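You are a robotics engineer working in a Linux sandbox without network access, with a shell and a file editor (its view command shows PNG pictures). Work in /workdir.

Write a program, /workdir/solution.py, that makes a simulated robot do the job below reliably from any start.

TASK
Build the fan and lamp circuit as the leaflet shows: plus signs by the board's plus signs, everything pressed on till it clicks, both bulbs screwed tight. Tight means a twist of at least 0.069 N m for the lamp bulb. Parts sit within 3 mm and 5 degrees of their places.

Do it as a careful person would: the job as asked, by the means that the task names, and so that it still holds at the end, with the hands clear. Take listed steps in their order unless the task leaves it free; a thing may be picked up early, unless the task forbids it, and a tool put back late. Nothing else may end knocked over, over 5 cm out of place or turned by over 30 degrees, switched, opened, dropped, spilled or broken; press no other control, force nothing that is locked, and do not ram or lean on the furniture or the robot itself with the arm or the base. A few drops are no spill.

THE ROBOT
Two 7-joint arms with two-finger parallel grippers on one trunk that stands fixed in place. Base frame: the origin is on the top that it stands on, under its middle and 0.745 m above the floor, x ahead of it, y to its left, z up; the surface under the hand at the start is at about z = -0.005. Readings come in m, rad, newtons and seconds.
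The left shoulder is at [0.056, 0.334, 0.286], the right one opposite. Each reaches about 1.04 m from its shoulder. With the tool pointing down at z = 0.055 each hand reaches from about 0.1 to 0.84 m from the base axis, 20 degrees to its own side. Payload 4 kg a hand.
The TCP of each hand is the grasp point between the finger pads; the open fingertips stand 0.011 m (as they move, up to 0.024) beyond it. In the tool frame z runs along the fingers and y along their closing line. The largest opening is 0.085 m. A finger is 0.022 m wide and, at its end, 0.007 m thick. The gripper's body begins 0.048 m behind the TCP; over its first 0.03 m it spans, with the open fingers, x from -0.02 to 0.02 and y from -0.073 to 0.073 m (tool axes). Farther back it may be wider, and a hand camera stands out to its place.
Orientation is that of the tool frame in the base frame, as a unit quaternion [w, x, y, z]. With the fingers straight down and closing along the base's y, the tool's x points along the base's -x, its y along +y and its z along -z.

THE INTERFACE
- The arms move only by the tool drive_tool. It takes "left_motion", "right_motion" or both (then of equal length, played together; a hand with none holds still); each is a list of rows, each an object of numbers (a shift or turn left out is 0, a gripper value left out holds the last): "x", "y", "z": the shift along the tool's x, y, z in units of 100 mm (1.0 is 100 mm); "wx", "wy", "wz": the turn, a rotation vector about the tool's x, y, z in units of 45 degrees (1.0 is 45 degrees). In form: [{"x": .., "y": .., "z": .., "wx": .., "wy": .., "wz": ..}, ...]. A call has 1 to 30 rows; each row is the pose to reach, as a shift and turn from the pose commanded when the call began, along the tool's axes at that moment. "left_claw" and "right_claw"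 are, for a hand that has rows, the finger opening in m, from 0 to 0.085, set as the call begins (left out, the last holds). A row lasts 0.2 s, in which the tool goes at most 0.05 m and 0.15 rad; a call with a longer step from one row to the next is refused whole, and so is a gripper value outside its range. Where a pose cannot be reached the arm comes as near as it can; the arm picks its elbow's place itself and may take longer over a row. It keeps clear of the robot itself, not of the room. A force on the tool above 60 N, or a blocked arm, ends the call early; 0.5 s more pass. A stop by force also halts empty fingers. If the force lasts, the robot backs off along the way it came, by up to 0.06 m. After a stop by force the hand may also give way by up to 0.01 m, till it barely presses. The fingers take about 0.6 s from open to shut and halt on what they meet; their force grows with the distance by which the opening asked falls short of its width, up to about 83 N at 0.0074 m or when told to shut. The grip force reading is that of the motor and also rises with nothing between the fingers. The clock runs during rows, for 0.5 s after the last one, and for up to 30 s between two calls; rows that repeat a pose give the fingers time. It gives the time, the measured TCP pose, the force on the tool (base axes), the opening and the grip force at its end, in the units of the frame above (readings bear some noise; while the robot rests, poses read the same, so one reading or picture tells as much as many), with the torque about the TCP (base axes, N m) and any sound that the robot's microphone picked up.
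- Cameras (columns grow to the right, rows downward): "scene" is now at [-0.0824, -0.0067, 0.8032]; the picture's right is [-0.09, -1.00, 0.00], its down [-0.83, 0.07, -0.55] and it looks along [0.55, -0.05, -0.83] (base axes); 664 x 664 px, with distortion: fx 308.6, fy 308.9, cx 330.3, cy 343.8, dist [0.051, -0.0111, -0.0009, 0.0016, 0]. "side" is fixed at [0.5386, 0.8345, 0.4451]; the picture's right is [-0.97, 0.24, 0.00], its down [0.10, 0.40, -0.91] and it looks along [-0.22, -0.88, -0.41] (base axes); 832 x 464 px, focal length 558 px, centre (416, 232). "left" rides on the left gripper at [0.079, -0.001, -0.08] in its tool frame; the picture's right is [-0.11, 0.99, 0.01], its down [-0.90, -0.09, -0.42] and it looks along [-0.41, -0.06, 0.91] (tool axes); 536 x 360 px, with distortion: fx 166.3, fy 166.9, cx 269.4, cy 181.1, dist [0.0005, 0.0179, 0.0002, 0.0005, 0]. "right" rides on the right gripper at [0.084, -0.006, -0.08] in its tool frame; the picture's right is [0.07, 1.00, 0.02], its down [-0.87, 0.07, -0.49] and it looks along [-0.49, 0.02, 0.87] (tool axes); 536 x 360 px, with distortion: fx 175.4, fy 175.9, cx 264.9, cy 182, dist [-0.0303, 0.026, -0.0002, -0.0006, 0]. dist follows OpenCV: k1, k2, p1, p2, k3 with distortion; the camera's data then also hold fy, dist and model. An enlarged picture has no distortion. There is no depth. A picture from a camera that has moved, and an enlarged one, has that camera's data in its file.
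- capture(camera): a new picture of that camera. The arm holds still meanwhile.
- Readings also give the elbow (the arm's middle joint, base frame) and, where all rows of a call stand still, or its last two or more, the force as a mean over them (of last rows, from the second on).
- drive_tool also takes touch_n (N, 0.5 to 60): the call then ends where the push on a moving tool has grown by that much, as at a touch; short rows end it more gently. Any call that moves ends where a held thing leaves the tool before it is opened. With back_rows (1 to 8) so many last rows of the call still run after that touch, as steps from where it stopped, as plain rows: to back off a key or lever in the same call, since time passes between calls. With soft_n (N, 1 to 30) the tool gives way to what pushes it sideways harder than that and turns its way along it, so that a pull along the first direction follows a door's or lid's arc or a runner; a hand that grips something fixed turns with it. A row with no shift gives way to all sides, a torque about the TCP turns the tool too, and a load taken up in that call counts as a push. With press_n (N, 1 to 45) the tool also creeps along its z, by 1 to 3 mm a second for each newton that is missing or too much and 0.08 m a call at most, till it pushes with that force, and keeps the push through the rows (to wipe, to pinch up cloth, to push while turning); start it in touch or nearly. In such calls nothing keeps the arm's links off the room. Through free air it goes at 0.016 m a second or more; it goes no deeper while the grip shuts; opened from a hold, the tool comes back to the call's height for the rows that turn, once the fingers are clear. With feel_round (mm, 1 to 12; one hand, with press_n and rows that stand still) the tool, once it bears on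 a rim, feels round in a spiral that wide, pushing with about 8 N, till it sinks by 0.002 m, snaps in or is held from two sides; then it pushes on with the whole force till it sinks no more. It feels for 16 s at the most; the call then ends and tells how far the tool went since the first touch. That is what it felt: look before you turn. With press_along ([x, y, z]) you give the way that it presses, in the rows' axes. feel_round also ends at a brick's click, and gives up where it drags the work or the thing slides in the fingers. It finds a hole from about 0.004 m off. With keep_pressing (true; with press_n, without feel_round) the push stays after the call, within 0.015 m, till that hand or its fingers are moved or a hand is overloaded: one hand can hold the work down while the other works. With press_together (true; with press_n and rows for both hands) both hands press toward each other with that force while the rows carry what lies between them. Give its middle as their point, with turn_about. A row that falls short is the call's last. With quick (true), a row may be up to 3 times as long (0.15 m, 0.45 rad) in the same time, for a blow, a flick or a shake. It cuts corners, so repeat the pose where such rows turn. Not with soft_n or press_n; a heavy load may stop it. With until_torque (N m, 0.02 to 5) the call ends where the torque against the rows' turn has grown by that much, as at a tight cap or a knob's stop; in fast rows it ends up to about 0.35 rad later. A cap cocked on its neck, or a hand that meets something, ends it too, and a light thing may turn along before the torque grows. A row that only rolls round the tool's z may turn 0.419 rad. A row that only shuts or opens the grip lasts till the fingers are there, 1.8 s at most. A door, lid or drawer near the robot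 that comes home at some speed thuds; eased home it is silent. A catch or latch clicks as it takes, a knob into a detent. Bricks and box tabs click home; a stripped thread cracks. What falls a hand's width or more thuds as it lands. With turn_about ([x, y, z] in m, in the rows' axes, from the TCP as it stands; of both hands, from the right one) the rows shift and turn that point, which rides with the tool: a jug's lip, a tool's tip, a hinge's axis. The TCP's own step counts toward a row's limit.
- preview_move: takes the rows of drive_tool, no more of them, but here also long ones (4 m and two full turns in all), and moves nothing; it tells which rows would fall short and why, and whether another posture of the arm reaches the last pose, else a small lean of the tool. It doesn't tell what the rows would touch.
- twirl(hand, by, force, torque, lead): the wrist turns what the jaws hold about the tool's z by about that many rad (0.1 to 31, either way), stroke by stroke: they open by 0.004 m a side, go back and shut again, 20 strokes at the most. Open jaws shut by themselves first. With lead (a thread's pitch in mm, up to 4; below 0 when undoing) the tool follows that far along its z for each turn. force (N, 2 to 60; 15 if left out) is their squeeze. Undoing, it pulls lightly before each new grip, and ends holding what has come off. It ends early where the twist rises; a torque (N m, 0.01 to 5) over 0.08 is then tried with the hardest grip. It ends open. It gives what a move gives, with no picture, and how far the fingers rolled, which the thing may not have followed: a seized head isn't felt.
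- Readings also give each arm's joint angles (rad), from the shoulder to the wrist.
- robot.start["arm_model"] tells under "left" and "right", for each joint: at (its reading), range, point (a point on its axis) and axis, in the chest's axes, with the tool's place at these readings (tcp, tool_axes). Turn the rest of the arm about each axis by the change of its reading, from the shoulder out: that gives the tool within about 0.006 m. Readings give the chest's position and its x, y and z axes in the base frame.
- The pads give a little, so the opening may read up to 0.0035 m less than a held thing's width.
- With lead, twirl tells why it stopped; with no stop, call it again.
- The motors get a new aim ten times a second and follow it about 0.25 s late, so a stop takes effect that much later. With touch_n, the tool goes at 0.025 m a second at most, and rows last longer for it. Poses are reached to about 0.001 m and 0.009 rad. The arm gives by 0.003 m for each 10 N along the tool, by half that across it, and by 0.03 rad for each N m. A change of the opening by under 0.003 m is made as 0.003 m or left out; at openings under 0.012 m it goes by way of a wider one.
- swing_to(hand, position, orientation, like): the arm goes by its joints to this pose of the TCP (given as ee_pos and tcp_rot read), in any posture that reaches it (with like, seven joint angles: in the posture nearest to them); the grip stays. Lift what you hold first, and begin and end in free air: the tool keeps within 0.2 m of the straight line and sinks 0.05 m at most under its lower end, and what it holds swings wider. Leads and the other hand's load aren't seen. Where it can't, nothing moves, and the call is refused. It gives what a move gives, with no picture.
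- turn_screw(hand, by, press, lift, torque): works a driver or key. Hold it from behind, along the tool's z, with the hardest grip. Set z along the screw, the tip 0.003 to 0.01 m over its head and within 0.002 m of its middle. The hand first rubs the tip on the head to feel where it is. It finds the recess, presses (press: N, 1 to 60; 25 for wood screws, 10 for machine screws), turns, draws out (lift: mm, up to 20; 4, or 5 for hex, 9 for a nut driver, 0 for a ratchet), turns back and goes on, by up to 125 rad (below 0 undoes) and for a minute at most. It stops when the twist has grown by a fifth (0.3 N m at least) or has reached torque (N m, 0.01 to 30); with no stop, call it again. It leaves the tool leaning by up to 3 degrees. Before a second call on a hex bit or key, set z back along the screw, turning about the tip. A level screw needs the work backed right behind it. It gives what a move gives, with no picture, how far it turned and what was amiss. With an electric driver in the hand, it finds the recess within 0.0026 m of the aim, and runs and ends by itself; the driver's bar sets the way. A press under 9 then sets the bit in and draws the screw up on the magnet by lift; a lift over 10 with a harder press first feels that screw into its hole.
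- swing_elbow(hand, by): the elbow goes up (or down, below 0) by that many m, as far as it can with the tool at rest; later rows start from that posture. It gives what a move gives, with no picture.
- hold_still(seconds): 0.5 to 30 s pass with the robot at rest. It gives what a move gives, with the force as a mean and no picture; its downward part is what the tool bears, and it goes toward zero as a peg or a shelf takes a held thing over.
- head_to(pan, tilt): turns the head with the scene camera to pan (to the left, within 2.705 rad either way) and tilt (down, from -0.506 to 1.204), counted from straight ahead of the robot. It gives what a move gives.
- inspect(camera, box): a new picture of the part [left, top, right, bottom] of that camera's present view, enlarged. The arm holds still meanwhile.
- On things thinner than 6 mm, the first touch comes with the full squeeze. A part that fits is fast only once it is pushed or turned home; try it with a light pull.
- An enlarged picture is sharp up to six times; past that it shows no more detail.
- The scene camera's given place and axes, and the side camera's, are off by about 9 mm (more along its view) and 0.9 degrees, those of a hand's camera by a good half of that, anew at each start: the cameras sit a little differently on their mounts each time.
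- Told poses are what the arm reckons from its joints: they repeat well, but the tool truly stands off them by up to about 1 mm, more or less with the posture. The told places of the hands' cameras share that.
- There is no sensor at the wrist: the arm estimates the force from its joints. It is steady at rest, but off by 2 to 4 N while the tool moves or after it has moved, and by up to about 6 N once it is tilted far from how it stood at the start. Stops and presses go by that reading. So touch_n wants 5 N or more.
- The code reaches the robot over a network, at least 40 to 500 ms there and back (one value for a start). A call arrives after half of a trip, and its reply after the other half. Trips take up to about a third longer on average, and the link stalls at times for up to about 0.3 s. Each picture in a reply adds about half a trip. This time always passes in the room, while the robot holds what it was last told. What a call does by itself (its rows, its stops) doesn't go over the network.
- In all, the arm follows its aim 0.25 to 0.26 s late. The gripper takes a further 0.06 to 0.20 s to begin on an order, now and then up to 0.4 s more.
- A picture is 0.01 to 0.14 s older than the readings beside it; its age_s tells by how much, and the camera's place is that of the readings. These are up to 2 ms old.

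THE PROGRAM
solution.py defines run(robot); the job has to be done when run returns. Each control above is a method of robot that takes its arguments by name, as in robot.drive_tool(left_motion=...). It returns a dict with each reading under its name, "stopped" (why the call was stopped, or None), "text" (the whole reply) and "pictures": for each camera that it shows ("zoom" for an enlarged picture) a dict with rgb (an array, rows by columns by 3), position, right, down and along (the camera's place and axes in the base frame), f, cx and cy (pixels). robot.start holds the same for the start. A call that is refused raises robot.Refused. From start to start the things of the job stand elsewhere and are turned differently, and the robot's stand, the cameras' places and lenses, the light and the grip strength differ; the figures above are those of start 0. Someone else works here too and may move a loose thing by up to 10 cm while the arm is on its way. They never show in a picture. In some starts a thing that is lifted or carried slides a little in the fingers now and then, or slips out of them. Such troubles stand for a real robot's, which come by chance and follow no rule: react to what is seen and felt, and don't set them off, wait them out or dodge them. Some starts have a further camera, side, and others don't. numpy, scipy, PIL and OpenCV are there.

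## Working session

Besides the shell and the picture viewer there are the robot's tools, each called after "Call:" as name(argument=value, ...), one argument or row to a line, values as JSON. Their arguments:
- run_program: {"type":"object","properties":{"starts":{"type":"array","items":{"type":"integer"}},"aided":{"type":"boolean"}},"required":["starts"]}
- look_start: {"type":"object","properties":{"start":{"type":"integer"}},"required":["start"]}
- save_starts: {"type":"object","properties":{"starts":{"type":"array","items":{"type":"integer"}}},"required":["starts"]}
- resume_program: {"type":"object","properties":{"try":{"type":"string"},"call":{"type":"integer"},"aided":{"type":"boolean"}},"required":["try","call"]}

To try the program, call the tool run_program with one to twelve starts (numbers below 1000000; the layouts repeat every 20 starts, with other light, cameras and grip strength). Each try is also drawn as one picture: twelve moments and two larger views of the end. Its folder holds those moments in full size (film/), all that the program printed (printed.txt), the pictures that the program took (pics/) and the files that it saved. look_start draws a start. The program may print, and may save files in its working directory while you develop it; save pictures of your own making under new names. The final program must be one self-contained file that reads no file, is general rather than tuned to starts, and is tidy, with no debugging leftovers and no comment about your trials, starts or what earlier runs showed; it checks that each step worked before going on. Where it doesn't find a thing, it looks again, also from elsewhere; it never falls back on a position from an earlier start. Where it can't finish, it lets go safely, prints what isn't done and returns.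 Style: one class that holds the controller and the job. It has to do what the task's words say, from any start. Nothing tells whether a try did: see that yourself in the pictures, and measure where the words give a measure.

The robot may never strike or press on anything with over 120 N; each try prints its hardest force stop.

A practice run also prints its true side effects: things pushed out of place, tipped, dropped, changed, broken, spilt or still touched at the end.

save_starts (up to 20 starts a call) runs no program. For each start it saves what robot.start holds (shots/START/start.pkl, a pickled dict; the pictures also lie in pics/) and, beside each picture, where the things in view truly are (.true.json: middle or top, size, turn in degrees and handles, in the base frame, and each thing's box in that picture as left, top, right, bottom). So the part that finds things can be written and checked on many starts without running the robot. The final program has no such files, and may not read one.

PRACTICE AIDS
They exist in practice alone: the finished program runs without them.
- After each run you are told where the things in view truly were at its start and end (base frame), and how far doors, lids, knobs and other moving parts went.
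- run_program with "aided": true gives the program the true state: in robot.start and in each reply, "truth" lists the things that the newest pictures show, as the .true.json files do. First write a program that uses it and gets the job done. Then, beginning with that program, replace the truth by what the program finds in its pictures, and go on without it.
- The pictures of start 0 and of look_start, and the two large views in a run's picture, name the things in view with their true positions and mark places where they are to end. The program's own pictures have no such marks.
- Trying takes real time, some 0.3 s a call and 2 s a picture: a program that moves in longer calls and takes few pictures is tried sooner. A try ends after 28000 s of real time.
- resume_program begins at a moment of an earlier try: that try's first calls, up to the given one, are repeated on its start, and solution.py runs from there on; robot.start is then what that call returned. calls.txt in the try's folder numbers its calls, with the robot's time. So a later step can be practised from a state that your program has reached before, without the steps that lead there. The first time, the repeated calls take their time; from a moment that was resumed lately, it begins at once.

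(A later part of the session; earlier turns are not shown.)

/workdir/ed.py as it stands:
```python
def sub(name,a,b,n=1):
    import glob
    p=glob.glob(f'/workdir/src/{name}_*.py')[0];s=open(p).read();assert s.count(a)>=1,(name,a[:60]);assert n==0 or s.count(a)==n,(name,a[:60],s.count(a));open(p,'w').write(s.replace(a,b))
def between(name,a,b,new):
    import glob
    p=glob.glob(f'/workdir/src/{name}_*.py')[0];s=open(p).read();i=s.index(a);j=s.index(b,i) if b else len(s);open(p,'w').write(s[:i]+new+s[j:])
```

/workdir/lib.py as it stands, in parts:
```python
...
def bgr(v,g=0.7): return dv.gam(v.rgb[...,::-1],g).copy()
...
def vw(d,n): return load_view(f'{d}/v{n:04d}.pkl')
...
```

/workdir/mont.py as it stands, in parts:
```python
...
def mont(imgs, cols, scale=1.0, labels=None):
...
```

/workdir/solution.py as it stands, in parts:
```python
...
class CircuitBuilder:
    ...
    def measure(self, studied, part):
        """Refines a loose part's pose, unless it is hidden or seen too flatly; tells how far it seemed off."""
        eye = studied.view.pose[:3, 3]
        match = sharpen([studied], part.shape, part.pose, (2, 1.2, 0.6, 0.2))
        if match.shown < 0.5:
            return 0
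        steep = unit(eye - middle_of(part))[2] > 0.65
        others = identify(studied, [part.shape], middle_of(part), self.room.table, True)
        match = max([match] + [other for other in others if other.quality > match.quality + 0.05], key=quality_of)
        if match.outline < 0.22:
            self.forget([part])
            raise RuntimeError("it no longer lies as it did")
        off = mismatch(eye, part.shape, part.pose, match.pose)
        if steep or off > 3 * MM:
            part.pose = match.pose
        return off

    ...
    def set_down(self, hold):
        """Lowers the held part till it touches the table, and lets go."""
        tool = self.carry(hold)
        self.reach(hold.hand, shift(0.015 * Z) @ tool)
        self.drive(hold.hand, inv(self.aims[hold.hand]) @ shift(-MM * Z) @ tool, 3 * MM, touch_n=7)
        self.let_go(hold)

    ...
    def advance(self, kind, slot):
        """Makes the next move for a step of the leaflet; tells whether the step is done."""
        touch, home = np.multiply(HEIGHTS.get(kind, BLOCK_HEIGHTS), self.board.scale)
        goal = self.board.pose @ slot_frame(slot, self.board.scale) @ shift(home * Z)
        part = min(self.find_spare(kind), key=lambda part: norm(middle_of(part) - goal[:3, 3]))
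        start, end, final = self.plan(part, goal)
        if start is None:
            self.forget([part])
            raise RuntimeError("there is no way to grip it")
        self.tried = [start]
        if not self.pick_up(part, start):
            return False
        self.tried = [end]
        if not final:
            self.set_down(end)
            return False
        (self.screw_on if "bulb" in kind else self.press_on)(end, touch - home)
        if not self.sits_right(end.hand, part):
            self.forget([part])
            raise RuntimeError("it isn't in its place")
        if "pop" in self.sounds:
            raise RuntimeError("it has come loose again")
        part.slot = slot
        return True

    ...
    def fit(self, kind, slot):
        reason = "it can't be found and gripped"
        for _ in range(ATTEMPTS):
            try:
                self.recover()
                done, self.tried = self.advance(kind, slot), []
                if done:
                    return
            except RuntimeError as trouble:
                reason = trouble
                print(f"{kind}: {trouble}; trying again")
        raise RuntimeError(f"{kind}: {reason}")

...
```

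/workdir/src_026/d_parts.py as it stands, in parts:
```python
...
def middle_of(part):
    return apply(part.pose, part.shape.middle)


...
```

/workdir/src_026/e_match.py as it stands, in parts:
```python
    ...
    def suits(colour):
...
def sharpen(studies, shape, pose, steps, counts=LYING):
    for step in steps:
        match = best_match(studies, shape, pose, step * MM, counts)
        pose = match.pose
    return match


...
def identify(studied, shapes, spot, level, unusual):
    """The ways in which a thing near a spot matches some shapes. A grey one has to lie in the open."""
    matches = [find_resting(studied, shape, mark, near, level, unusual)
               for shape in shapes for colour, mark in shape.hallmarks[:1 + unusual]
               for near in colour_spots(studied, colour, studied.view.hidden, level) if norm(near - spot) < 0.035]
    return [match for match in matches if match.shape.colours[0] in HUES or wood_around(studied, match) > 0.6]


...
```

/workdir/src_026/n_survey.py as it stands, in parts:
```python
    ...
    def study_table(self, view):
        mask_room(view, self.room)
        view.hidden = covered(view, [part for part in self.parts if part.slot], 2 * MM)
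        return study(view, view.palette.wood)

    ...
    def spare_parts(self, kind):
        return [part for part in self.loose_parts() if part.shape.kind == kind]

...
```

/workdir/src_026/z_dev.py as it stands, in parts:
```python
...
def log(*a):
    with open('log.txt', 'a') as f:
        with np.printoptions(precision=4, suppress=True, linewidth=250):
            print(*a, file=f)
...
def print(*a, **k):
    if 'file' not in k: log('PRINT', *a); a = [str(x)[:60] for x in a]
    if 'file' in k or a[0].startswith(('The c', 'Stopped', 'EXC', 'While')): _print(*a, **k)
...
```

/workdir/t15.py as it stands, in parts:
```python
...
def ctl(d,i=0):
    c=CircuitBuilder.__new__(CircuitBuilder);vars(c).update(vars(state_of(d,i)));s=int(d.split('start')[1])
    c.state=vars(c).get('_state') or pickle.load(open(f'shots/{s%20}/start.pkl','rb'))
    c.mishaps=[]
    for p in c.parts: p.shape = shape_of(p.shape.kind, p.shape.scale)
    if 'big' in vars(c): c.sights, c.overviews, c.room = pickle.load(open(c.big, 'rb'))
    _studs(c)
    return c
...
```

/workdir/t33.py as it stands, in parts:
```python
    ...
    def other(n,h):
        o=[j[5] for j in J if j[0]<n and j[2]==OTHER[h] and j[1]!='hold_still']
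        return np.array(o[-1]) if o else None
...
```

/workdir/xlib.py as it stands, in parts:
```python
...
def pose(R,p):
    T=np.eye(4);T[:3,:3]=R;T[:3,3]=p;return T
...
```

Call:
run_program(
  starts=[201,202,203,204,205,206,207,208,209,210],
)

```text
start 201: the program ran to its end; ended at 1505 s after 712 calls; force stops 0; side effects: none; picture: runs/026_start201/film.png
truly, at the start (base frame, m): bridge block middle [0.452, 0.039, 0.003], turned 178.0 degrees; bridge block middle [0.245, 0.166, 0.003], turned -168.0 degrees; bridge block middle [0.083, -0.246, 0.003], turned 24.0 degrees; fuse block middle [0.423, -0.396, 0.006], turned -92.0 degrees; diode block middle [0.364, 0.077, 0.006], turned 120.0 degrees; resistor block middle [0.185, -0.028, 0.006], turned 16.0 degrees; resistor block middle [0.36, 0.296, 0.006], turned 126.0 degrees; capacitor block middle [0.308, -0.399, 0.006], turned 147.0 degrees; buzzer block middle [0.099, -0.48, 0.008], turned -126.0 degrees; lamp block middle [0.172, -0.432, 0.008], turned 123.0 degrees; lamp block middle [0.337, -0.513, 0.008], turned 65.0 degrees; motor block middle [0.165, -0.356, 0.006], turned 22.0 degrees; lamp bulb middle [0.517, -0.428, 0.005], turned 143.0 degrees; lamp bulb middle [0.507, 0.15, 0.005], turned 95.0 degrees; fan middle [0.128, 0.117, 0.008], turned -88.0 degrees; power pack middle [0.406, 0.182, 0.01], turned -80.0 degrees
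truly, at the end (base frame, m): bridge block middle [0.419, -0.124, 0.018], turned -91.0 degrees; bridge block middle [0.259, -0.177, 0.018], turned 89.0 degrees; bridge block middle [0.416, -0.238, 0.018], turned -92.0 degrees; fuse block middle [0.421, -0.061, 0.021], turned -92.0 degrees; diode block middle [0.262, -0.056, 0.021], turned -92.0 degrees; resistor block middle [0.31, -0.091, 0.021], turned -92.0 degrees; resistor block middle [0.309, -0.147, 0.021], turned 88.0 degrees; capacitor block middle [0.305, -0.263, 0.026], turned 88.0 degrees; buzzer block middle [0.366, -0.265, 0.023], turned -92.0 degrees; lamp block middle [0.371, -0.093, 0.023], turned -92.0 degrees; lamp block middle [0.369, -0.149, 0.023], turned 88.0 degrees; motor block middle [0.337, -0.208, 0.036], turned -92.0 degrees; lamp bulb middle [0.371, -0.093, 0.042], turned -36.0 degrees; lamp bulb middle [0.369, -0.149, 0.042], turned 22.0 degrees; fan middle [0.332, -0.211, 0.065], turned -152.0 degrees; power pack middle [0.343, -0.023, 0.025], turned -92.0 degrees
The circuit is built.

start 202: the program ran to its end; ended at 1446 s after 675 calls; force stops 0; side effects: none; picture: runs/026_start202/film.png
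truly, at the start (base frame, m): bridge block middle [0.361, 0.348, 0.005], turned 53.0 degrees; bridge block middle [0.409, -0.483, 0.005], turned 59.0 degrees; bridge block middle [0.517, 0.245, 0.005], turned 67.0 degrees; fuse block middle [0.097, -0.083, 0.007], turned 42.0 degrees; diode block middle [0.136, 0.25, 0.008], turned -15.0 degrees; resistor block middle [0.436, -0.333, 0.008], turned -167.0 degrees; resistor block middle [0.177, 0.06, 0.008], turned 61.0 degrees; capacitor block middle [0.331, -0.373, 0.008], turned 145.0 degrees; buzzer block middle [0.323, -0.29, 0.01], turned -84.0 degrees; lamp block middle [0.649, -0.293, 0.009], turned -97.0 degrees; lamp block middle [0.211, 0.157, 0.009], turned 32.0 degrees; motor block middle [0.004, 0.222, 0.008], turned -36.0 degrees; lamp bulb middle [0.485, -0.223, 0.007], turned 114.0 degrees; lamp bulb middle [0.35, 0.282, 0.007], turned -96.0 degrees; fan middle [0.161, -0.166, 0.009], turned -9.0 degrees; power pack middle [0.342, 0.203, 0.012], turned -124.0 degrees
truly, at the end (base frame, m): bridge block middle [0.275, -0.074, 0.02], turned -88.0 degrees; bridge block middle [0.44, -0.124, 0.02], turned 93.0 degrees; bridge block middle [0.434, -0.008, 0.02], turned 93.0 degrees; fuse block middle [0.431, 0.057, 0.023], turned 92.0 degrees; diode block middle [0.269, 0.049, 0.023], turned -87.0 degrees; resistor block middle [0.324, -0.04, 0.023], turned -87.0 degrees; resistor block middle [0.321, 0.017, 0.023], turned 93.0 degrees; capacitor block middle [0.329, -0.159, 0.028], turned -87.0 degrees; buzzer block middle [0.391, -0.156, 0.025], turned -87.0 degrees; lamp block middle [0.383, 0.02, 0.025], turned 93.0 degrees; lamp block middle [0.385, -0.037, 0.025], turned -87.0 degrees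; motor block middle [0.358, -0.1, 0.039], turned -87.0 degrees; lamp bulb middle [0.383, 0.02, 0.044], turned 91.0 degrees; lamp bulb middle [0.385, -0.037, 0.044], turned 3.0 degrees; fan middle [0.363, -0.1, 0.068], turned 2.0 degrees; power pack middle [0.349, 0.089, 0.027], turned -87.0 degrees
The circuit is built.

start 203: the program ran to its end; ended at 1294 s after 594 calls; force stops 0; side effects: none; picture: runs/026_start203/film.png
truly, at the start (base frame, m): bridge block middle [0.434, 0.376, 0.007], turned -74.0 degrees; bridge block middle [0.256, -0.143, 0.007], turned 66.0 degrees; bridge block middle [0.175, 0.138, 0.007], turned 103.0 degrees; fuse block middle [0.214, -0.285, 0.009], turned 48.0 degrees; diode block middle [0.16, 0.02, 0.01], turned 161.0 degrees; resistor block middle [0.492, 0.291, 0.01], turned -45.0 degrees; resistor block middle [0.552, -0.269, 0.01], turned 116.0 degrees; capacitor block middle [0.094, -0.239, 0.01], turned 107.0 degrees; buzzer block middle [0.336, -0.236, 0.012], turned 17.0 degrees; lamp block middle [0.425, 0.279, 0.011], turned 17.0 degrees; lamp block middle [0.289, 0.381, 0.011], turned -67.0 degrees; motor block middle [0.576, 0.384, 0.01], turned 108.0 degrees; lamp bulb middle [0.581, -0.317, 0.009], turned -109.0 degrees; lamp bulb middle [0.298, 0.281, 0.009], turned -144.0 degrees; fan middle [0.434, -0.243, 0.011], turned 15.0 degrees; power pack middle [0.367, -0.153, 0.014], turned 40.0 degrees
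truly, at the end (base frame, m): bridge block middle [0.307, 0.048, 0.021], turned -97.0 degrees; bridge block middle [0.444, -0.017, 0.02], turned 84.0 degrees; bridge block middle [0.455, 0.085, 0.02], turned 84.0 degrees; fuse block middle [0.46, 0.142, 0.023], turned 84.0 degrees; diode block middle [0.318, 0.156, 0.023], turned -96.0 degrees; resistor block middle [0.359, 0.122, 0.023], turned -96.0 degrees; resistor block middle [0.354, 0.072, 0.023], turned -96.0 degrees; capacitor block middle [0.343, -0.033, 0.028], turned 84.0 degrees; buzzer block middle [0.398, -0.038, 0.025], turned 84.0 degrees; lamp block middle [0.413, 0.117, 0.025], turned 84.0 degrees; lamp block middle [0.408, 0.066, 0.025], turned -96.0 degrees; motor block middle [0.376, 0.015, 0.037], turned 84.0 degrees; lamp bulb middle [0.413, 0.117, 0.042], turned 8.0 degrees; lamp bulb middle [0.408, 0.066, 0.042], turned 36.0 degrees; fan middle [0.379, 0.019, 0.063], turned 55.0 degrees; power pack middle [0.392, 0.181, 0.027], turned -96.0 degrees
The circuit is built.

start 204: the program ran to its end; ended at 1265 s after 593 calls; force stops 0; side effects: none; picture: runs/026_start204/film.png
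truly, at the start (base frame, m): bridge block middle [0.361, -0.346, -0.002], turned -22.0 degrees; bridge block middle [0.322, -0.473, -0.002], turned 98.0 degrees; bridge block middle [0.101, 0.027, -0.002], turned -153.0 degrees; fuse block middle [0.25, 0.217, 0.001], turned 98.0 degrees; diode block middle [0.445, -0.287, 0.001], turned 101.0 degrees; resistor block middle [0.249, 0.129, 0.001], turned -74.0 degrees; resistor block middle [0.292, 0.283, 0.001], turned 105.0 degrees; capacitor block middle [0.612, -0.316, 0.001], turned -37.0 degrees; buzzer block middle [0.155, -0.146, 0.003], turned -140.0 degrees; lamp block middle [0.142, -0.244, 0.003], turned -76.0 degrees; lamp block middle [0.398, 0.099, 0.003], turned -153.0 degrees; motor block middle [0.613, -0.411, 0.001], turned -47.0 degrees; lamp bulb middle [0.519, -0.411, 0.001], turned -114.0 degrees; lamp bulb middle [0.37, 0.199, 0.001], turned -162.0 degrees; fan middle [0.184, -0.486, 0.003], turned 113.0 degrees; power pack middle [0.151, -0.02, 0.005], turned 9.0 degrees
truly, at the end (base frame, m): bridge block middle [0.424, -0.085, 0.013], turned 96.0 degrees; bridge block middle [0.435, -0.193, 0.013], turned 96.0 degrees; bridge block middle [0.278, -0.156, 0.013], turned -83.0 degrees; fuse block middle [0.417, -0.024, 0.015], turned 96.0 degrees; diode block middle [0.265, -0.041, 0.016], turned -84.0 degrees; resistor block middle [0.316, -0.067, 0.016], turned -83.0 degrees; resistor block middle [0.321, -0.121, 0.016], turned 96.0 degrees; capacitor block middle [0.334, -0.233, 0.021], turned 97.0 degrees; buzzer block middle [0.392, -0.227, 0.018], turned -84.0 degrees; lamp block middle [0.373, -0.061, 0.017], turned -84.0 degrees; lamp block middle [0.379, -0.115, 0.017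], turned 96.0 degrees; motor block middle [0.357, -0.176, 0.031], turned 96.0 degrees; lamp bulb middle [0.373, -0.061, 0.036], turned 41.0 degrees; lamp bulb middle [0.379, -0.115, 0.036], turned 37.0 degrees; fan middle [0.351, -0.176, 0.059], turned -174.0 degrees; power pack middle [0.337, 0.002, 0.02], turned -83.0 degrees
The circuit is built.

start 205: the program ran to its end; ended at 1485 s after 646 calls; force stops 0; side effects: none; picture: runs/026_start205/film.png
truly, at the start (base frame, m): bridge block middle [0.174, -0.133, 0.005], turned 87.0 degrees; bridge block middle [0.226, 0.035, 0.005], turned -91.0 degrees; bridge block middle [0.461, 0.21, 0.005], turned -144.0 degrees; fuse block middle [0.203, -0.392, 0.007], turned 44.0 degrees; diode block middle [0.286, 0.169, 0.008], turned 148.0 degrees; resistor block middle [0.163, -0.045, 0.008], turned -71.0 degrees; resistor block middle [0.163, -0.322, 0.008], turned -56.0 degrees; capacitor block middle [0.214, -0.221, 0.008], turned -167.0 degrees; buzzer block middle [0.361, -0.43, 0.01], turned -143.0 degrees; lamp block middle [0.309, 0.072, 0.009], turned 146.0 degrees; lamp block middle [0.428, -0.579, 0.009], turned 11.0 degrees; motor block middle [0.505, -0.215, 0.008], turned 101.0 degrees; lamp bulb middle [0.293, -0.37, 0.007], turned -43.0 degrees; lamp bulb middle [0.434, 0.095, 0.007], turned -122.0 degrees; fan middle [0.313, -0.538, 0.009], turned 176.0 degrees; power pack middle [0.538, 0.012, 0.012], turned -24.0 degrees
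truly, at the end (base frame, m): bridge block middle [0.445, -0.147, 0.019], turned -91.0 degrees; bridge block middle [0.443, -0.257, 0.019], turned -91.0 degrees; bridge block middle [0.291, -0.201, 0.019], turned -91.0 degrees; fuse block middle [0.446, -0.086, 0.022], turned 89.0 degrees; diode block middle [0.292, -0.084, 0.022], turned -91.0 degrees; resistor block middle [0.339, -0.117, 0.022], turned -91.0 degrees; resistor block middle [0.339, -0.171, 0.022], turned -91.0 degrees; capacitor block middle [0.337, -0.284, 0.027], turned 89.0 degrees; buzzer block middle [0.396, -0.285, 0.024], turned -91.0 degrees; lamp block middle [0.398, -0.118, 0.024], turned 89.0 degrees; lamp block middle [0.397, -0.172, 0.024], turned 89.0 degrees; motor block middle [0.367, -0.23, 0.037], turned -91.0 degrees; lamp bulb middle [0.398, -0.118, 0.043], turned 72.0 degrees; lamp bulb middle [0.397, -0.172, 0.043], turned 42.0 degrees; fan middle [0.364, -0.235, 0.065], turned -121.0 degrees; power pack middle [0.538, 0.012, 0.012], turned -24.0 degrees
Stopped, power pack: it can't be found and gripped. Not fitt

start 206: the program ran to its end; ended at 1633 s after 665 calls; force stops 0; side effects: none; picture: runs/026_start206/film.png
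truly, at the start (base frame, m): bridge block middle [0.346, -0.311, 0.0], turned 119.0 degrees; bridge block middle [0.259, -0.271, 0.0], turned 133.0 degrees; bridge block middle [0.282, -0.372, 0.0], turned -29.0 degrees; fuse block middle [0.511, -0.428, 0.002], turned 113.0 degrees; diode block middle [0.181, 0.261, 0.003], turned 91.0 degrees; resistor block middle [-0.011, 0.231, 0.003], turned -164.0 degrees; resistor block middle [0.445, 0.325, 0.003], turned -122.0 degrees; capacitor block middle [0.326, 0.29, 0.003], turned 108.0 degrees; buzzer block middle [-0.051, -0.226, 0.005], turned -86.0 degrees; lamp block middle [0.082, -0.201, 0.004], turned 170.0 degrees; lamp block middle [0.451, 0.442, 0.004], turned -3.0 degrees; motor block middle [0.538, 0.302, 0.003], turned 122.0 degrees; lamp bulb middle [0.379, -0.2, 0.002], turned 160.0 degrees; lamp bulb middle [0.34, 0.363, 0.002], turned -139.0 degrees; fan middle [0.069, -0.117, 0.004], turned -98.0 degrees; power pack middle [0.343, 0.198, 0.007], turned 54.0 degrees
truly, at the end (base frame, m): bridge block middle [0.221, -0.016, 0.014], turned -96.0 degrees; bridge block middle [0.377, 0.024, 0.014], turned 84.0 degrees; bridge block middle [0.366, -0.084, 0.014], turned 84.0 degrees; fuse block middle [0.382, 0.084, 0.017], turned -96.0 degrees; diode block middle [0.232, 0.099, 0.017], turned -96.0 degrees; resistor block middle [0.27, 0.009, 0.017], turned 84.0 degrees; resistor block middle [0.276, 0.063, 0.017], turned -96.0 degrees; capacitor block middle [0.259, -0.101, 0.022], turned 85.0 degrees; buzzer block middle [0.316, -0.107, 0.019], turned -96.0 degrees; lamp block middle [0.333, 0.057, 0.018], turned -96.0 degrees; lamp block middle [0.328, 0.004, 0.018], turned -96.0 degrees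; motor block middle [0.293, -0.051, 0.032], turned 84.0 degrees; lamp bulb middle [0.333, 0.057, 0.037], turned 156.0 degrees; lamp bulb middle [0.328, 0.004, 0.037], turned -171.0 degrees; fan middle [0.29, -0.056, 0.059], turned -125.0 degrees; power pack middle [0.311, 0.125, 0.021], turned -96.0 degrees
The circuit is built.

start 207: the program ran to its end; ended at 1513 s after 627 calls; force stops 0; side effects: none; picture: runs/026_start207/film.png
truly, at the start (base frame, m): bridge block middle [0.124, 0.215, 0.004], turned 83.0 degrees; bridge block middle [0.249, 0.124, 0.004], turned -105.0 degrees; bridge block middle [0.442, 0.232, 0.004], turned 108.0 degrees; fuse block middle [0.357, 0.282, 0.006], turned -78.0 degrees; diode block middle [0.36, -0.295, 0.007], turned -58.0 degrees; resistor block middle [0.221, 0.223, 0.007], turned -20.0 degrees; resistor block middle [0.22, -0.065, 0.007], turned -83.0 degrees; capacitor block middle [0.113, -0.075, 0.007], turned 113.0 degrees; buzzer block middle [0.239, 0.315, 0.009], turned 139.0 degrees; lamp block middle [0.283, -0.247, 0.008], turned -61.0 degrees; lamp block middle [0.469, -0.235, 0.008], turned -144.0 degrees; motor block middle [0.473, 0.431, 0.007], turned -163.0 degrees; lamp bulb middle [0.266, -0.15, 0.006], turned -61.0 degrees; lamp bulb middle [0.53, 0.319, 0.006], turned 69.0 degrees; fan middle [0.457, -0.334, 0.008], turned 44.0 degrees; power pack middle [0.148, -0.303, 0.011], turned 29.0 degrees
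truly, at the end (base frame, m): bridge block middle [0.299, -0.015, 0.017], turned 92.0 degrees; bridge block middle [0.446, -0.062, 0.017], turned 92.0 degrees; bridge block middle [0.443, 0.043, 0.017], turned 92.0 degrees; fuse block middle [0.44, 0.101, 0.02], turned -88.0 degrees; diode block middle [0.295, 0.096, 0.02], turned -88.0 degrees; resistor block middle [0.343, 0.015, 0.02], turned -88.0 degrees; resistor block middle [0.341, 0.067, 0.02], turned -88.0 degrees; capacitor block middle [0.347, -0.092, 0.025], turned 92.0 degrees; buzzer block middle [0.402, -0.09, 0.022], turned 92.0 degrees; lamp block middle [0.396, 0.069, 0.022], turned -88.0 degrees; lamp block middle [0.398, 0.017, 0.022], turned -88.0 degrees; motor block middle [0.372, -0.039, 0.035], turned -88.0 degrees; lamp bulb middle [0.396, 0.069, 0.04], turned 119.0 degrees; lamp bulb middle [0.398, 0.017, 0.04], turned -24.0 degrees; fan middle [0.372, -0.034, 0.061], turned 92.0 degrees; power pack middle [0.366, 0.131, 0.024], turned -87.0 degrees
The circuit is built.

start 208: the program ran to its end; ended at 1180 s after 594 calls; force stops 0; side effects: none; picture: runs/026_start208/film.png
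truly, at the start (base frame, m): bridge block middle [0.257, 0.227, 0.005], turned 179.0 degrees; bridge block middle [0.199, -0.26, 0.005], turned 98.0 degrees; bridge block middle [0.108, 0.097, 0.005], turned -178.0 degrees; fuse block middle [0.14, -0.234, 0.008], turned -56.0 degrees; diode block middle [0.398, -0.342, 0.008], turned 85.0 degrees; resistor block middle [0.417, -0.289, 0.008], turned 65.0 degrees; resistor block middle [0.352, 0.327, 0.008], turned -71.0 degrees; capacitor block middle [0.172, -0.17, 0.009], turned 45.0 degrees; buzzer block middle [0.558, 0.318, 0.011], turned 146.0 degrees; lamp block middle [0.381, -0.438, 0.01], turned -69.0 degrees; lamp block middle [0.176, 0.251, 0.01], turned -33.0 degrees; motor block middle [0.283, -0.366, 0.009], turned 180.0 degrees; lamp bulb middle [0.482, -0.352, 0.007], turned -83.0 degrees; lamp bulb middle [0.426, 0.336, 0.007], turned 107.0 degrees; fan middle [0.388, 0.214, 0.01], turned -87.0 degrees; power pack middle [0.493, 0.253, 0.013], turned 89.0 degrees
truly, at the end (base frame, m): bridge block middle [0.465, 0.008, 0.021], turned 84.0 degrees; bridge block middle [0.453, -0.109, 0.02], turned 84.0 degrees; bridge block middle [0.296, -0.034, 0.02], turned 84.0 degrees; fuse block middle [0.472, 0.073, 0.024], turned 84.0 degrees; diode block middle [0.309, 0.091, 0.024], turned -96.0 degrees; resistor block middle [0.35, -0.007, 0.024], turned 84.0 degrees; resistor block middle [0.356, 0.051, 0.024], turned -96.0 degrees; capacitor block middle [0.337, -0.127, 0.029], turned 85.0 degrees; buzzer block middle [0.399, -0.134, 0.026], turned 84.0 degrees; lamp block middle [0.418, 0.044, 0.026], turned 84.0 degrees; lamp block middle [0.412, -0.013, 0.026], turned -96.0 degrees;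 motor block middle [0.374, -0.072, 0.04], turned 85.0 degrees; lamp bulb middle [0.418, 0.044, 0.046], turned 7.0 degrees; lamp bulb middle [0.412, -0.013, 0.046], turned 6.0 degrees; fan middle [0.371, -0.077, 0.07], turned -126.0 degrees; power pack middle [0.394, 0.119, 0.028], turned -96.0 degrees
The circuit is built.

start 209: the program ran to its end; ended at 1400 s after 614 calls; force stops 0; side effects: none; picture: runs/026_start209/film.png
truly, at the start (base frame, m): bridge block middle [0.151, -0.154, 0.0], turned 109.0 degrees; bridge block middle [0.174, 0.166, 0.0], turned 91.0 degrees; bridge block middle [0.069, 0.112, 0.0], turned -51.0 degrees; fuse block middle [0.109, -0.211, 0.003], turned -69.0 degrees; diode block middle [0.297, -0.403, 0.003], turned -67.0 degrees; resistor block middle [0.352, 0.229, 0.003], turned -143.0 degrees; resistor block middle [0.222, 0.083, 0.003], turned 69.0 degrees; capacitor block middle [0.489, 0.36, 0.003], turned -23.0 degrees; buzzer block middle [0.133, 0.012, 0.005], turned -150.0 degrees; lamp block middle [0.439, 0.243, 0.005], turned 140.0 degrees; lamp block middle [0.288, -0.336, 0.005], turned -6.0 degrees; motor block middle [0.431, -0.283, 0.003], turned 122.0 degrees; lamp bulb middle [0.487, -0.419, 0.002], turned 134.0 degrees; lamp bulb middle [0.337, 0.332, 0.002], turned 57.0 degrees; fan middle [0.319, -0.266, 0.005], turned 152.0 degrees; power pack middle [0.599, -0.334, 0.007], turned -16.0 degrees
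truly, at the end (base frame, m): bridge block middle [0.433, -0.037, 0.014], turned 97.0 degrees; bridge block middle [0.297, -0.104, 0.014], turned -84.0 degrees; bridge block middle [0.445, -0.139, 0.014], turned -84.0 degrees; fuse block middle [0.427, 0.02, 0.016], turned 96.0 degrees; diode block middle [0.285, 0.005, 0.017], turned -84.0 degrees; resistor block middle [0.337, -0.071, 0.017], turned 96.0 degrees; resistor block middle [0.332, -0.021, 0.017], turned 96.0 degrees; capacitor block middle [0.349, -0.176, 0.021], turned 96.0 degrees; buzzer block middle [0.403, -0.17, 0.019], turned 96.0 degrees; lamp block middle [0.386, -0.015, 0.018], turned 96.0 degrees; lamp block middle [0.392, -0.065, 0.018], turned -83.0 degrees; motor block middle [0.37, -0.123, 0.031], turned -85.0 degrees; lamp bulb middle [0.386, -0.015, 0.036], turned -9.0 degrees; lamp bulb middle [0.392, -0.065, 0.036], turned 173.0 degrees; fan middle [0.365, -0.123, 0.057], turned -174.0 degrees; power pack middle [0.353, 0.044, 0.02], turned -84.0 degrees
The circuit is built.

start 210: the program ran to its end; ended at 1428 s after 638 calls; force stops 0; side effects: none; picture: runs/026_start210/film.png
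truly, at the start (base frame, m): bridge block middle [0.544, 0.297, 0.004], turned 179.0 degrees; bridge block middle [0.352, -0.292, 0.004], turned 44.0 degrees; bridge block middle [0.442, -0.338, 0.004], turned 106.0 degrees; fuse block middle [0.198, 0.214, 0.006], turned 180.0 degrees; diode block middle [0.438, -0.444, 0.007], turned 1.0 degrees; resistor block middle [0.223, -0.072, 0.007], turned -84.0 degrees; resistor block middle [0.467, -0.515, 0.007], turned -65.0 degrees; capacitor block middle [0.294, -0.277, 0.007], turned -72.0 degrees; buzzer block middle [0.277, -0.398, 0.009], turned -108.0 degrees; lamp block middle [0.378, 0.202, 0.008], turned 126.0 degrees; lamp block middle [0.167, 0.163, 0.008], turned -59.0 degrees; motor block middle [0.251, 0.163, 0.007], turned -52.0 degrees; lamp bulb middle [0.509, -0.333, 0.006], turned 144.0 degrees; lamp bulb middle [0.437, 0.301, 0.006], turned 163.0 degrees; fan middle [0.527, -0.27, 0.008], turned 14.0 degrees; power pack middle [0.322, 0.305, 0.011], turned 3.0 degrees
truly, at the end (base frame, m): bridge block middle [0.463, -0.161, 0.018], turned 95.0 degrees; bridge block middle [0.454, -0.05, 0.018], turned 95.0 degrees; bridge block middle [0.303, -0.119, 0.018], turned 95.0 degrees; fuse block middle [0.449, 0.013, 0.021], turned -85.0 degrees; diode block middle [0.293, 0.0, 0.021], turned -85.0 degrees; resistor block middle [0.344, -0.029, 0.021], turned -85.0 degrees; resistor block middle [0.348, -0.084, 0.021], turned -85.0 degrees; capacitor block middle [0.358, -0.199, 0.026], turned 95.0 degrees; buzzer block middle [0.417, -0.194, 0.023], turned -85.0 degrees; lamp block middle [0.403, -0.024, 0.023], turned 95.0 degrees; lamp block middle [0.408, -0.079, 0.023], turned -85.0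 degrees; motor block middle [0.383, -0.141, 0.037], turned -85.0 degrees; lamp bulb middle [0.403, -0.024, 0.042], turned -71.0 degrees; lamp bulb middle [0.408, -0.079, 0.042], turned 20.0 degrees; fan middle [0.387, -0.138, 0.065], turned 35.0 degrees; power pack middle [0.368, 0.041, 0.026], turned -85.0 degrees
The circuit is built.
```

```bash
cd /workdir && grep -E "PRINT|FOUND|review True|leant|pop|Error|REFUSED" runs/026_*/log.txt | grep -v "is built" | sed -E 's/runs.026_start//; s/.log.txt//; s/array//g; s/ +/ /g' | cut -c1-170 | uniq -c | head -50; ./lg 026_start205 200 | tail -22
```

```text
      1 201:#204 swing_to left REFUSED it found no way there; nothing moved [0.99, 0.171, 0.695, 1.58, -0.272, 1.372, 0.367] [ 1.46 0.769 0.369 1.478 -0.896 1.114 -1.116]
      1 201:#205 swing_to left REFUSED it found no way there; nothing moved [1.237, 0.485, 0.529, 1.527, -0.604, 1.236, -0.405] [ 1.46 0.769 0.369 1.478 -0.896 1.114 -1.116]
      1 201:#206 swing_to left REFUSED it found no way there; nothing moved [1.36, 0.63, 0.468, 1.501, -0.759, 1.183, -0.757] [ 1.46 0.769 0.369 1.478 -0.896 1.114 -1.116]
      1 201:#207 swing_to left REFUSED it found no way there; nothing moved [1.412, 0.714, 0.394, 1.482, -0.833, 1.141, -0.977] [ 1.46 0.769 0.369 1.478 -0.896 1.114 -1.116]
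      1 201:#208 swing_to left REFUSED it found no way there; nothing moved [1.414, 0.738, 0.344, 1.482, -0.845, 1.11, -1.063] [ 1.46 0.769 0.369 1.478 -0.896 1.114 -1.116]
      1 201:PRINT bridge: the arm can't swing that way; trying again
      1 201:#208 swing_to left REFUSED it found no way there; nothing moved [1.414, 0.738, 0.344, 1.482, -0.845, 1.11, -1.063] [ 1.46 0.769 0.369 1.478 -0.896 1.114 -1.116]
      1 201:PRINT bridge: the arm can't swing that way; trying again
      1 201:#208 swing_to left REFUSED it found no way there; nothing moved [1.414, 0.738, 0.344, 1.482, -0.845, 1.11, -1.063] [ 1.46 0.769 0.369 1.478 -0.896 1.114 -1.116]
      1 201:PRINT bridge: the arm can't swing that way; trying again
      1 201:PRINT resistor: stopped in row 6 (right hand): the held thing left the tool; the commanded pose is now the measured one; trying again
      1 201: FOUND [('resistor', ([0.373, 0.276, 0.003]), ([0., 0., 1.]), '0.72', None)]
      1 202:PRINT capacitor: stopped (left hand): the held thing left the tool; the commanded pose is now the measured one; trying again
      1 202: FOUND [('capacitor', ([ 0.556, -0.541, 0.008]), ([0., 1., 0.]), '0.75', None)]
      1 202:#604 swing_to right REFUSED it found no way there; nothing moved [1.019, 0.792, 0.213, 1.344, -1.129, 0.3, -0.696] [ 1.267 0.98 0.313 1.481 -1.086 -0.37 0.525]
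      1 203:PRINT capacitor: the fingers missed it; trying again
      1 203: FOUND [('capacitor', ([ 0.153, -0.259, 0.01 ]), ([0., 1., 0.]), '0.70', None)]
      1 205:PRINT red lamp: it no longer lies as it did; trying again
      1 205: FOUND [('red lamp', ([0.367, 0.085, 0.004]), ([0., 0., 1.]), '0.78', None)]
      1 205:PRINT Stopped, power pack: it can't be found and gripped. Not fitted: power pack.
      1 206:PRINT bridge: it no longer lies as it did; trying again
      2 206:PRINT bridge: the other arm is in the way; trying again
      1 206: FOUND [('bridge', ([ 0.413, -0.308, 0. ]), ([0., 0., 1.]), '0.80', None)]
      1 206:PRINT buzzer: the other arm is in the way; trying again
      1 207:#425 swing_to left REFUSED it found no way there; nothing moved [-1.117, 1.089, -1.627, 2.33, 1.724, 1.269, 1.518] [-1.571 -0.293 -1.696 2.075 2.318 0.044 1.613]
      1 207:#426 swing_to left REFUSED it found no way there; nothing moved [-1.34, 0.391, -1.653, 2.203, 2.025, 0.651, 1.56] [-1.798 -0.985 -1.73 1.947 2.615 -0.568 1.661]
      1 207:#426 swing_to left REFUSED it found no way there; nothing moved [-1.34, 0.391, -1.653, 2.203, 2.025, 0.651, 1.56] [-1.571 -0.293 -1.696 2.075 2.318 0.044 1.613]
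      1 207:#427 swing_to left REFUSED it found no way there; nothing moved [-1.398, 0.073, -1.641, 2.142, 2.152, 0.377, 1.618] [-1.911 -1.33 -1.747 1.883 2.763 -0.874 1.685]
      1 207:#465 swing_to left REFUSED it found no way there; nothing moved [-1.59, -0.789, -2.248, 1.536, 2.356, -1.161, -1.351] [-1.636 -0.756 -2.574 1.447 0.745 0.171 -0.86 ]
      1 207:#466 swing_to left REFUSED it found no way there; nothing moved [-1.581, -0.791, -2.356, 1.489, 1.504, -0.501, -1.114] [-1.66 -0.739 -2.742 1.401 -0.091 0.861 -0.605]
      1 207:#466 swing_to left REFUSED it found no way there; nothing moved [-1.581, -0.791, -2.356, 1.489, 1.504, -0.501, -1.114] [-1.638 -0.755 -2.586 1.444 0.685 0.22 -0.842]
      1 207:#467 swing_to left REFUSED it found no way there; nothing moved [-1.616, -0.77, -2.482, 1.468, 1.101, -0.136, -0.977] [-1.664 -0.737 -2.766 1.394 -0.21 0.96 -0.569]
      1 208: review True ('green bulb', ([0.614, 0.364, 0.019]))
      1 209:PRINT bridge: it no longer lies as it did; trying again
      1 209: FOUND [('bridge', ([0.21 , 0.236, 0.001]), ([0., 0., 1.]), '0.79', None)]
      1 209:#450 swing_to left REFUSED it found no way there; nothing moved [1.281, 0.787, 0.398, 1.676, -1.939, 0.225, 1.765] [ 1.126 0.884 -0.133 1.292 -2.127 -0.251 0.157]
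      1 209:#450 swing_to left REFUSED it found no way there; nothing moved [1.281, 0.787, 0.398, 1.676, -1.939, 0.225, 1.765] [ 1.2 0.837 0.121 1.476 -2.037 -0.023 0.926]
      1 209:#451 swing_to left REFUSED it found no way there; nothing moved [1.218, 0.81, 0.225, 1.571, -2.009, 0.08, 1.384] [ 1.099 0.901 -0.225 1.225 -2.16 -0.333 -0.123]
      1 209:#540 swing_to left REFUSED it found no way there; nothing moved [2.777, -0.796, 1.508, 2.039, -2.019, -0.897, 2.208] [ 2.613 -1.008 2.027 1.926 -0.515 0.666 2.233]
      1 210:PRINT bridge: it no longer lies as it did; trying again
      1 210: FOUND [('bridge', ([ 0.432, -0.269, 0.004]), ([0., 0., 1.]), '0.83', None)]
      1 210:PRINT power pack: stopped in row 5 (right hand): the held thing left the tool; the commanded pose is now the measured one; trying again
      1 210: FOUND [('power pack', ([0.327, 0.3 , 0.011]), ([0., 0., 1.]), '0.86', None)]
 review False
 measure off 61.8 col 0.97 out 0.84 shown 1.00
PLAN power pack left lean 0 play 16 at [0.539 0.01 ] -> left lean 0 play 16 at [ 0.37  -0.051] w 34.4 True
 review False
 measure off 38.1 col 0.61 out 0.41 shown 1.00
PLAN power pack right lean 50 play 16 at [0.538 0.011] -> right lean -40 play 16 at [0.385 0.12 ] w 60.7 False
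 review False
 measure off 37.6 col 0.97 out 0.82 shown 1.00
PLAN power pack left lean 0 play 16 at [0.539 0.01 ] -> left lean 0 play 16 at [ 0.37  -0.051] w 34.4 True
 review False
 measure off 38.0 col 0.62 out 0.42 shown 1.00
PLAN power pack right lean 50 play 16 at [0.538 0.011] -> right lean -40 play 16 at [0.385 0.12 ] w 60.7 False
 review False
 measure off 37.5 col 0.97 out 0.82 shown 1.00
PLAN power pack left lean 0 play 16 at [0.539 0.01 ] -> left lean 0 play 16 at [ 0.37  -0.051] w 34.4 True
 review False
 measure off 38.1 col 0.63 out 0.44 shown 1.00
PLAN power pack right lean 50 play 16 at [0.538 0.011] -> right lean -40 play 16 at [0.385 0.12 ] w 60.7 False
 review False
 measure off 37.1 col 0.96 out 0.84 shown 1.00
PRINT Stopped, power pack: it can't be found and gripped. Not fitted: power pack.
real 1436.30433511734 1188.2375395298004 clock 1485.4
```

```bash
cd /workdir && grep -E "PLAN power|picture|measure" runs/026_start205/log.txt | tail -60 | head -24 | cut -c1-150; cat pv.py; grep picture runs/026_start205/log.txt | tail -4
```

```text
 measure off 0.7 col 0.93 out 0.52 shown 1.00
  #582 picture right f=935.4
PLAN power pack left lean 0 play 16 at [0.538 0.011] -> left lean 0 play 16 at [ 0.37  -0.051] w 34.4 True
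  #585 picture left f=353.6
  #586 picture left f=796.3
 measure off 67.4 col 0.61 out 0.42 shown 1.00
PLAN power pack right lean 50 play 16 at [0.538 0.011] -> right lean -40 play 16 at [0.385 0.12 ] w 60.7 False
  #589 picture right f=359.6
  #590 picture right f=686.1
 measure off 3.9 col 0.60 out 0.53 shown 0.83
  #592 picture right f=474.4
 measure off 63.8 col 0.96 out 0.76 shown 1.00
PLAN power pack left lean 0 play 16 at [0.539 0.01 ] -> left lean 0 play 16 at [ 0.37  -0.051] w 34.4 True
  #596 picture left f=353.8
  #597 picture left f=785.2
 measure off 38.5 col 0.63 out 0.41 shown 1.00
PLAN power pack right lean 50 play 16 at [0.538 0.011] -> right lean -40 play 16 at [0.385 0.12 ] w 60.7 False
  #600 picture right f=359.6
  #601 picture right f=686.1
 measure off 37.4 col 0.96 out 0.83 shown 1.00
PLAN power pack left lean 0 play 16 at [0.539 0.01 ] -> left lean 0 play 16 at [ 0.37  -0.051] w 34.4 True
  #604 picture left f=351.6
  #605 picture left f=796.3
 measure off 67.8 col 0.60 out 0.41 shown 1.00
from lib import *
import sys
# pv.py run scale cols n1 n2 ...
d=sorted(glob.glob(f'runs/{sys.argv[1]}*'))[-1];ims=[]
for n in sys.argv[4:]:
    v=vw(d,max(k for k in [int(f[-8:-4]) for f in glob.glob(d+"/v*.pkl")] if k<=int(n)));im=bgr(v);cv2.drawContours(im,cv2.findContours(v.hidden,cv2.RETR_LIST,cv2.CHAIN_APPROX_NONE)[0],-1,(0,255,0),1);ims.append(im)
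cv2.imwrite('tmp/a.png',mont(ims,int(sys.argv[3]),float(sys.argv[2]),sys.argv[4:]))
  #636 picture left f=351.6
  #637 picture left f=796.3
  #640 picture right f=359.6
  #641 picture right f=686.1
```

```bash
cd /workdir && cat > t40.py <<'E'
from t15 import *
np.set_printoptions(precision=3, suppress=True, linewidth=200)
d='runs/026_start205';c=ctl(d,-1);p=c.spare_parts('power pack')[0]
ims=[]
for n in (586,601):
    v=vw(d,n);st=c.study_table(v)
    m=sharpen([st],p.shape,p.pose,(2,1.2,.6,.2));o=identify(st,[p.shape],middle_of(p),c.room.table,True)
    print(n,[(x.pose[2,:3],'%.2f %.2f %.2f %.2f'%(x.colour,x.outline,x.shown,x.quality)) for x in [m]+o])
    g=lambda a:cv2.cvtColor(np.uint8(np.clip(a*127+127,0,255)),cv2.COLOR_GRAY2BGR)
    ims+=[bgr(v),g(st.suits('steel')),g(st.strange*2-1)]
cv2.imwrite('tmp/a.png',mont(ims,3,0.8))
E
python3 t40.py
```

```text
586 [(array([0., 0., 1.]), '0.19 0.64 1.00 0.41'), (array([ 0.,  0., -1.]), '0.61 0.42 1.00 0.51'), (array([ 0.,  0., -1.]), '0.61 0.42 1.00 0.51')]
601 [(array([0., 0., 1.]), '0.96 0.82 1.00 0.89'), (array([0., 0., 1.]), '0.96 0.82 1.00 0.89'), (array([0., 0., 1.]), '0.96 0.83 1.00 0.90'), (array([0., 0., 1.]), '0.87 0.48 1.00 0.68')]
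```

View /workdir/tmp/a.png

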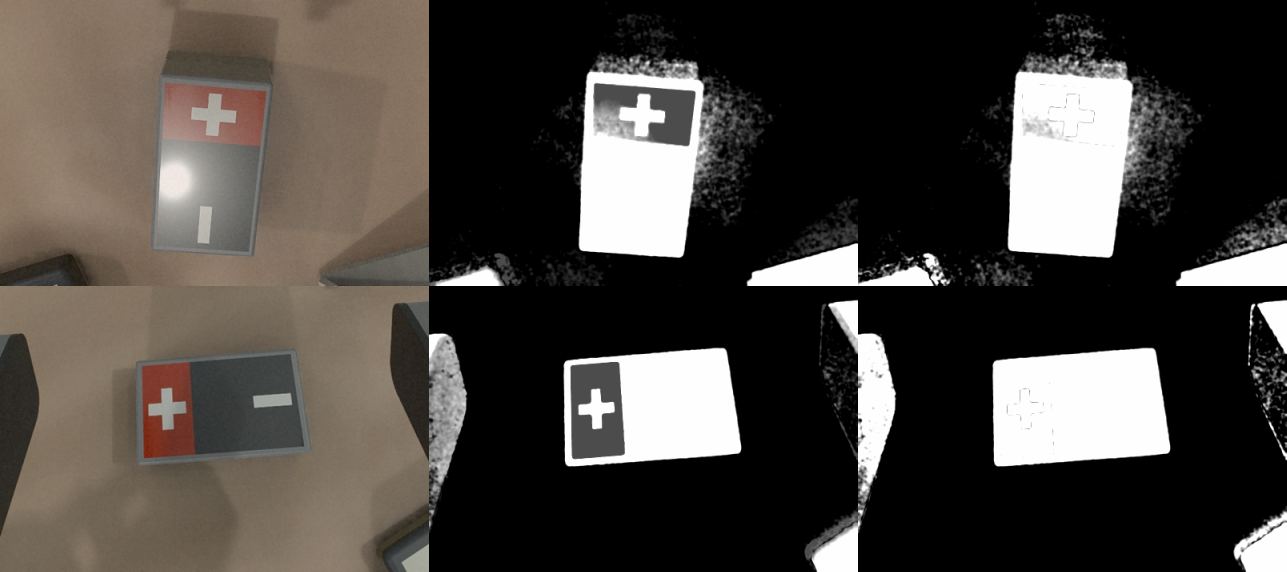

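```bash
cd /workdir && grep -B12 "capacitor: the fingers" runs/026_start203/log.txt | cut -c1-170; grep -B5 -A1 "PRINT capacitor" runs/026_start202/log.txt | cut -c1-200;  grep "PLAN cap" runs/026_start202/log.txt; grep -B5 "review True" runs/026_start208/log.txt | cut -c1-170; grep -h "measure off" runs/026_*/log.txt runs/022_*/log.txt | awk '{b=($3<1)?"0-1":($3<2)?"1-2":($3<3)?"2-3":($3<4)?"3-4":($3<10)?"4-10":"10+"; n[b]++} END{for(k in n) print k, n[k]}' | sort
```

```text
  #320 t=533.1 swing L dq=0.005 p=[0.3797,-0.0449,0.1711] F=[2.2,2.2,1.1] w=0.0367 g=0.1
  #321 t=536.0 swing L dq=0.038 p=[0.0904,-0.2295,0.1363] F=[1.4,2.0,-2.0] w=0.0367 g=0.0
  #322 picture left f=348.2
 review False
  #323 picture left f=781.7
 measure off 2.1 col 0.85 out 0.55 shown 0.82
  #324 t=538.5 drive L claw=0.0607 d=[40.7,0.9,74.2] n=3 p=[0.0912,-0.2311,0.0511] F=[1.8,2.5,-0.9] w=0.0607 g=0.1
  #325 picture left f=715.1
 measure off 0.0 col -0.93 out 0.01 shown 0.42
  #326 t=540.4 drive L touch_n=10 d=[12.7,0.0,22.0] n=1 p=[0.0921,-0.2313,0.0264] F=[1.9,1.2,-1.1] w=0.0607 g=0.1
  #327 t=541.7 drive L claw=0.0 d=[0.0,0.0,0.0] n=1 p=[0.0922,-0.2313,0.0264] F=[2.0,1.1,-1.0] w=0.0 g=32.5
  #328 t=543.1 drive L claw=0.0607 d=[0.0,0.0,0.0] n=1 p=[0.0922,-0.2313,0.0264] F=[2.0,1.2,-1.1] w=0.0607 g=0.1
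PRINT capacitor: the fingers missed it; trying again
  #351 t=588.7 drive L claw=0.0 d=[0.0,0.0,0.0] n=1 p=[0.3276,-0.3702,0.0226] F=[-0.5,0.7,2.5] w=0.0513 g=53.4
  #352 t=590.5 drive L d=[-56.8,-0.3,-99.0] n=6 p=[0.3267,-0.3703,0.1369] F=[0.3,-0.3,-0.1] w=0.0513 g=54.0
  #353 t=592.1 swing R dq=0.04 p=[0.1597,-0.5037,0.4199] F=[-0.3,-1.7,2.2] w=0.0391 g=0.0
  #354 t=595.2 swing L dq=0.057 p=[0.5432,-0.4086,0.3228] F=[-1.1,0.6,0.3] w=0.0513 g=53.6
  #355 t=597.2 swing L dq=0.869 p=[0.525,-0.4139,0.2478] F=[-0.5,1.4,-0.1] w=0.0 g=42.6 STOP stopped (left hand): the held thing left the tool | heard: thud
PRINT capacitor: stopped (left hand): the held thing left the tool; the commanded pose is now the measured one; trying again
  #356 t=603.1 swing L dq=0.043 p=[0.4694,-0.3499,0.22] F=[-1.9,1.2,1.1] w=0.0 g=43.2
PLAN capacitor left lean -30 play 16 at [ 0.345 -0.382] -> left lean 60 play 16 at [ 0.5  -0.44] w 50.5 False
PLAN capacitor right lean -22 play 16 at [ 0.563 -0.538] -> right lean -22 play 16 at [ 0.46  -0.448] w 34.0 False
PLAN capacitor right lean -40 play 16 at [ 0.46  -0.448] -> right lean 50 play 16 at [ 0.5 -0.4] w 50.5 False
PLAN capacitor right lean 0 play 16 at [ 0.5 -0.4] -> right lean 0 play 16 at [ 0.33  -0.159] w 23.0 True
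PLAN green bulb left lean 0 play 16 at [0.62 0.36] -> left lean 0 play 16 at [ 0.411 -0.013] w 23.6 True
  #531 t=971.8 swing L dq=0.015 p=[0.6635,0.2516,0.1762] F=[1.5,1.1,-0.8] w=0.0395 g=0.2
  #532 t=974.3 swing L dq=0.014 p=[0.6204,0.3604,0.1352] F=[-0.1,-0.2,-1.3] w=0.0395 g=0.0
  #533 picture left f=364.3
  #534 picture left f=866.5
 review True ('green bulb', array([0.614, 0.364, 0.019]))
0-1 632
1-2 239
10+ 18
2-3 59
3-4 7
4-10 3
```

```bash
cd /workdir && cat > t41.py <<'E'
import glob,re,sys,numpy as np
H=[]
for f in sorted(sum([glob.glob(f'runs/{r}_*/log.txt') for r in sys.argv[1:]],[])):
    hold=False
    for l in open(f):
        m=re.search(r't=(\S+) (\w+) (\w).* p=\[(.*?)\]',l)
        if not m: continue
        t=float(m[1]);z=float(m[4].split(',')[2])
        if 'claw=0.0 ' in l: hold=m[3];t0=t;zs=[];n=0
        elif hold and m[3]==hold:
            if m[2]=='swing': zs.append(z);t1=t
            elif zs or 'claw' in l:
                if zs: H.append((max(zs),t1-t0,len(zs)))
                hold=False
H=np.array(H);print(len(H));print('height',np.histogram(H[:,0],[0,.16,.2,.25,.3,.4,1]));print('time',np.histogram(H[:,1],[0,5,8,12,16,25,100]));print(np.bincount(H[:,2].astype(int)))
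E
python3 t41.py 022 026
```

```text
459
height (array([217, 188,  33,  16,   2,   3]), array([0.  , 0.16, 0.2 , 0.25, 0.3 , 0.4 , 1.  ]))
time (array([ 94, 157, 128,  63,  12,   5]), array([  0,   5,   8,  12,  16,  25, 100]))
[  0 218 204  28   7   0   1   1]
```

```bash
cd /workdir && cat > tmp/e.py <<'E'
import sys; sys.path.insert(0,'/workdir')
from ed import *
sub('p','''        if match.shown < 0.5:
            return 0
''','''        if match.shown < 0.5 and match.shown * match.colour > -0.2:
            return 0
''')
sub('p','''        match = max([match] + [other for other in others if other.quality > match.quality + 0.05], key=quality_of)
''','''        others = [other for other in others if other.quality > match.quality + 0.05]
        match = max([match] + [other for other in others if other.outline > match.outline - 0.05], key=quality_of)
''')
sub('p','''                done, self.tried = self.advance(kind, slot), []
                if done:
                    return
''','''                if self.advance(kind, slot):
                    return
''')
sub('p','''            self.set_down(end)
            return False
''','''            self.set_down(end)
            self.tried = []
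            return False
''')
sub('p','''        part.slot = slot
''','''        part.slot, self.tried = slot, []
''')
E
python3 tmp/e.py; cat src/*.py > solution.py; ls runs/026_start205/s*.pkl | tail -2; grep -c . runs/026_start205/calls.txt; grep -n hold_still runs/026_start205/calls.txt | tail -1; echo "run=resumed('/workdir/runs/026_start205/s0583.pkl')" >> solution.py
```

```text
runs/026_start205/s0566.pkl
runs/026_start205/s0583.pkl
646
583:583 1285.1 s hold_still
```

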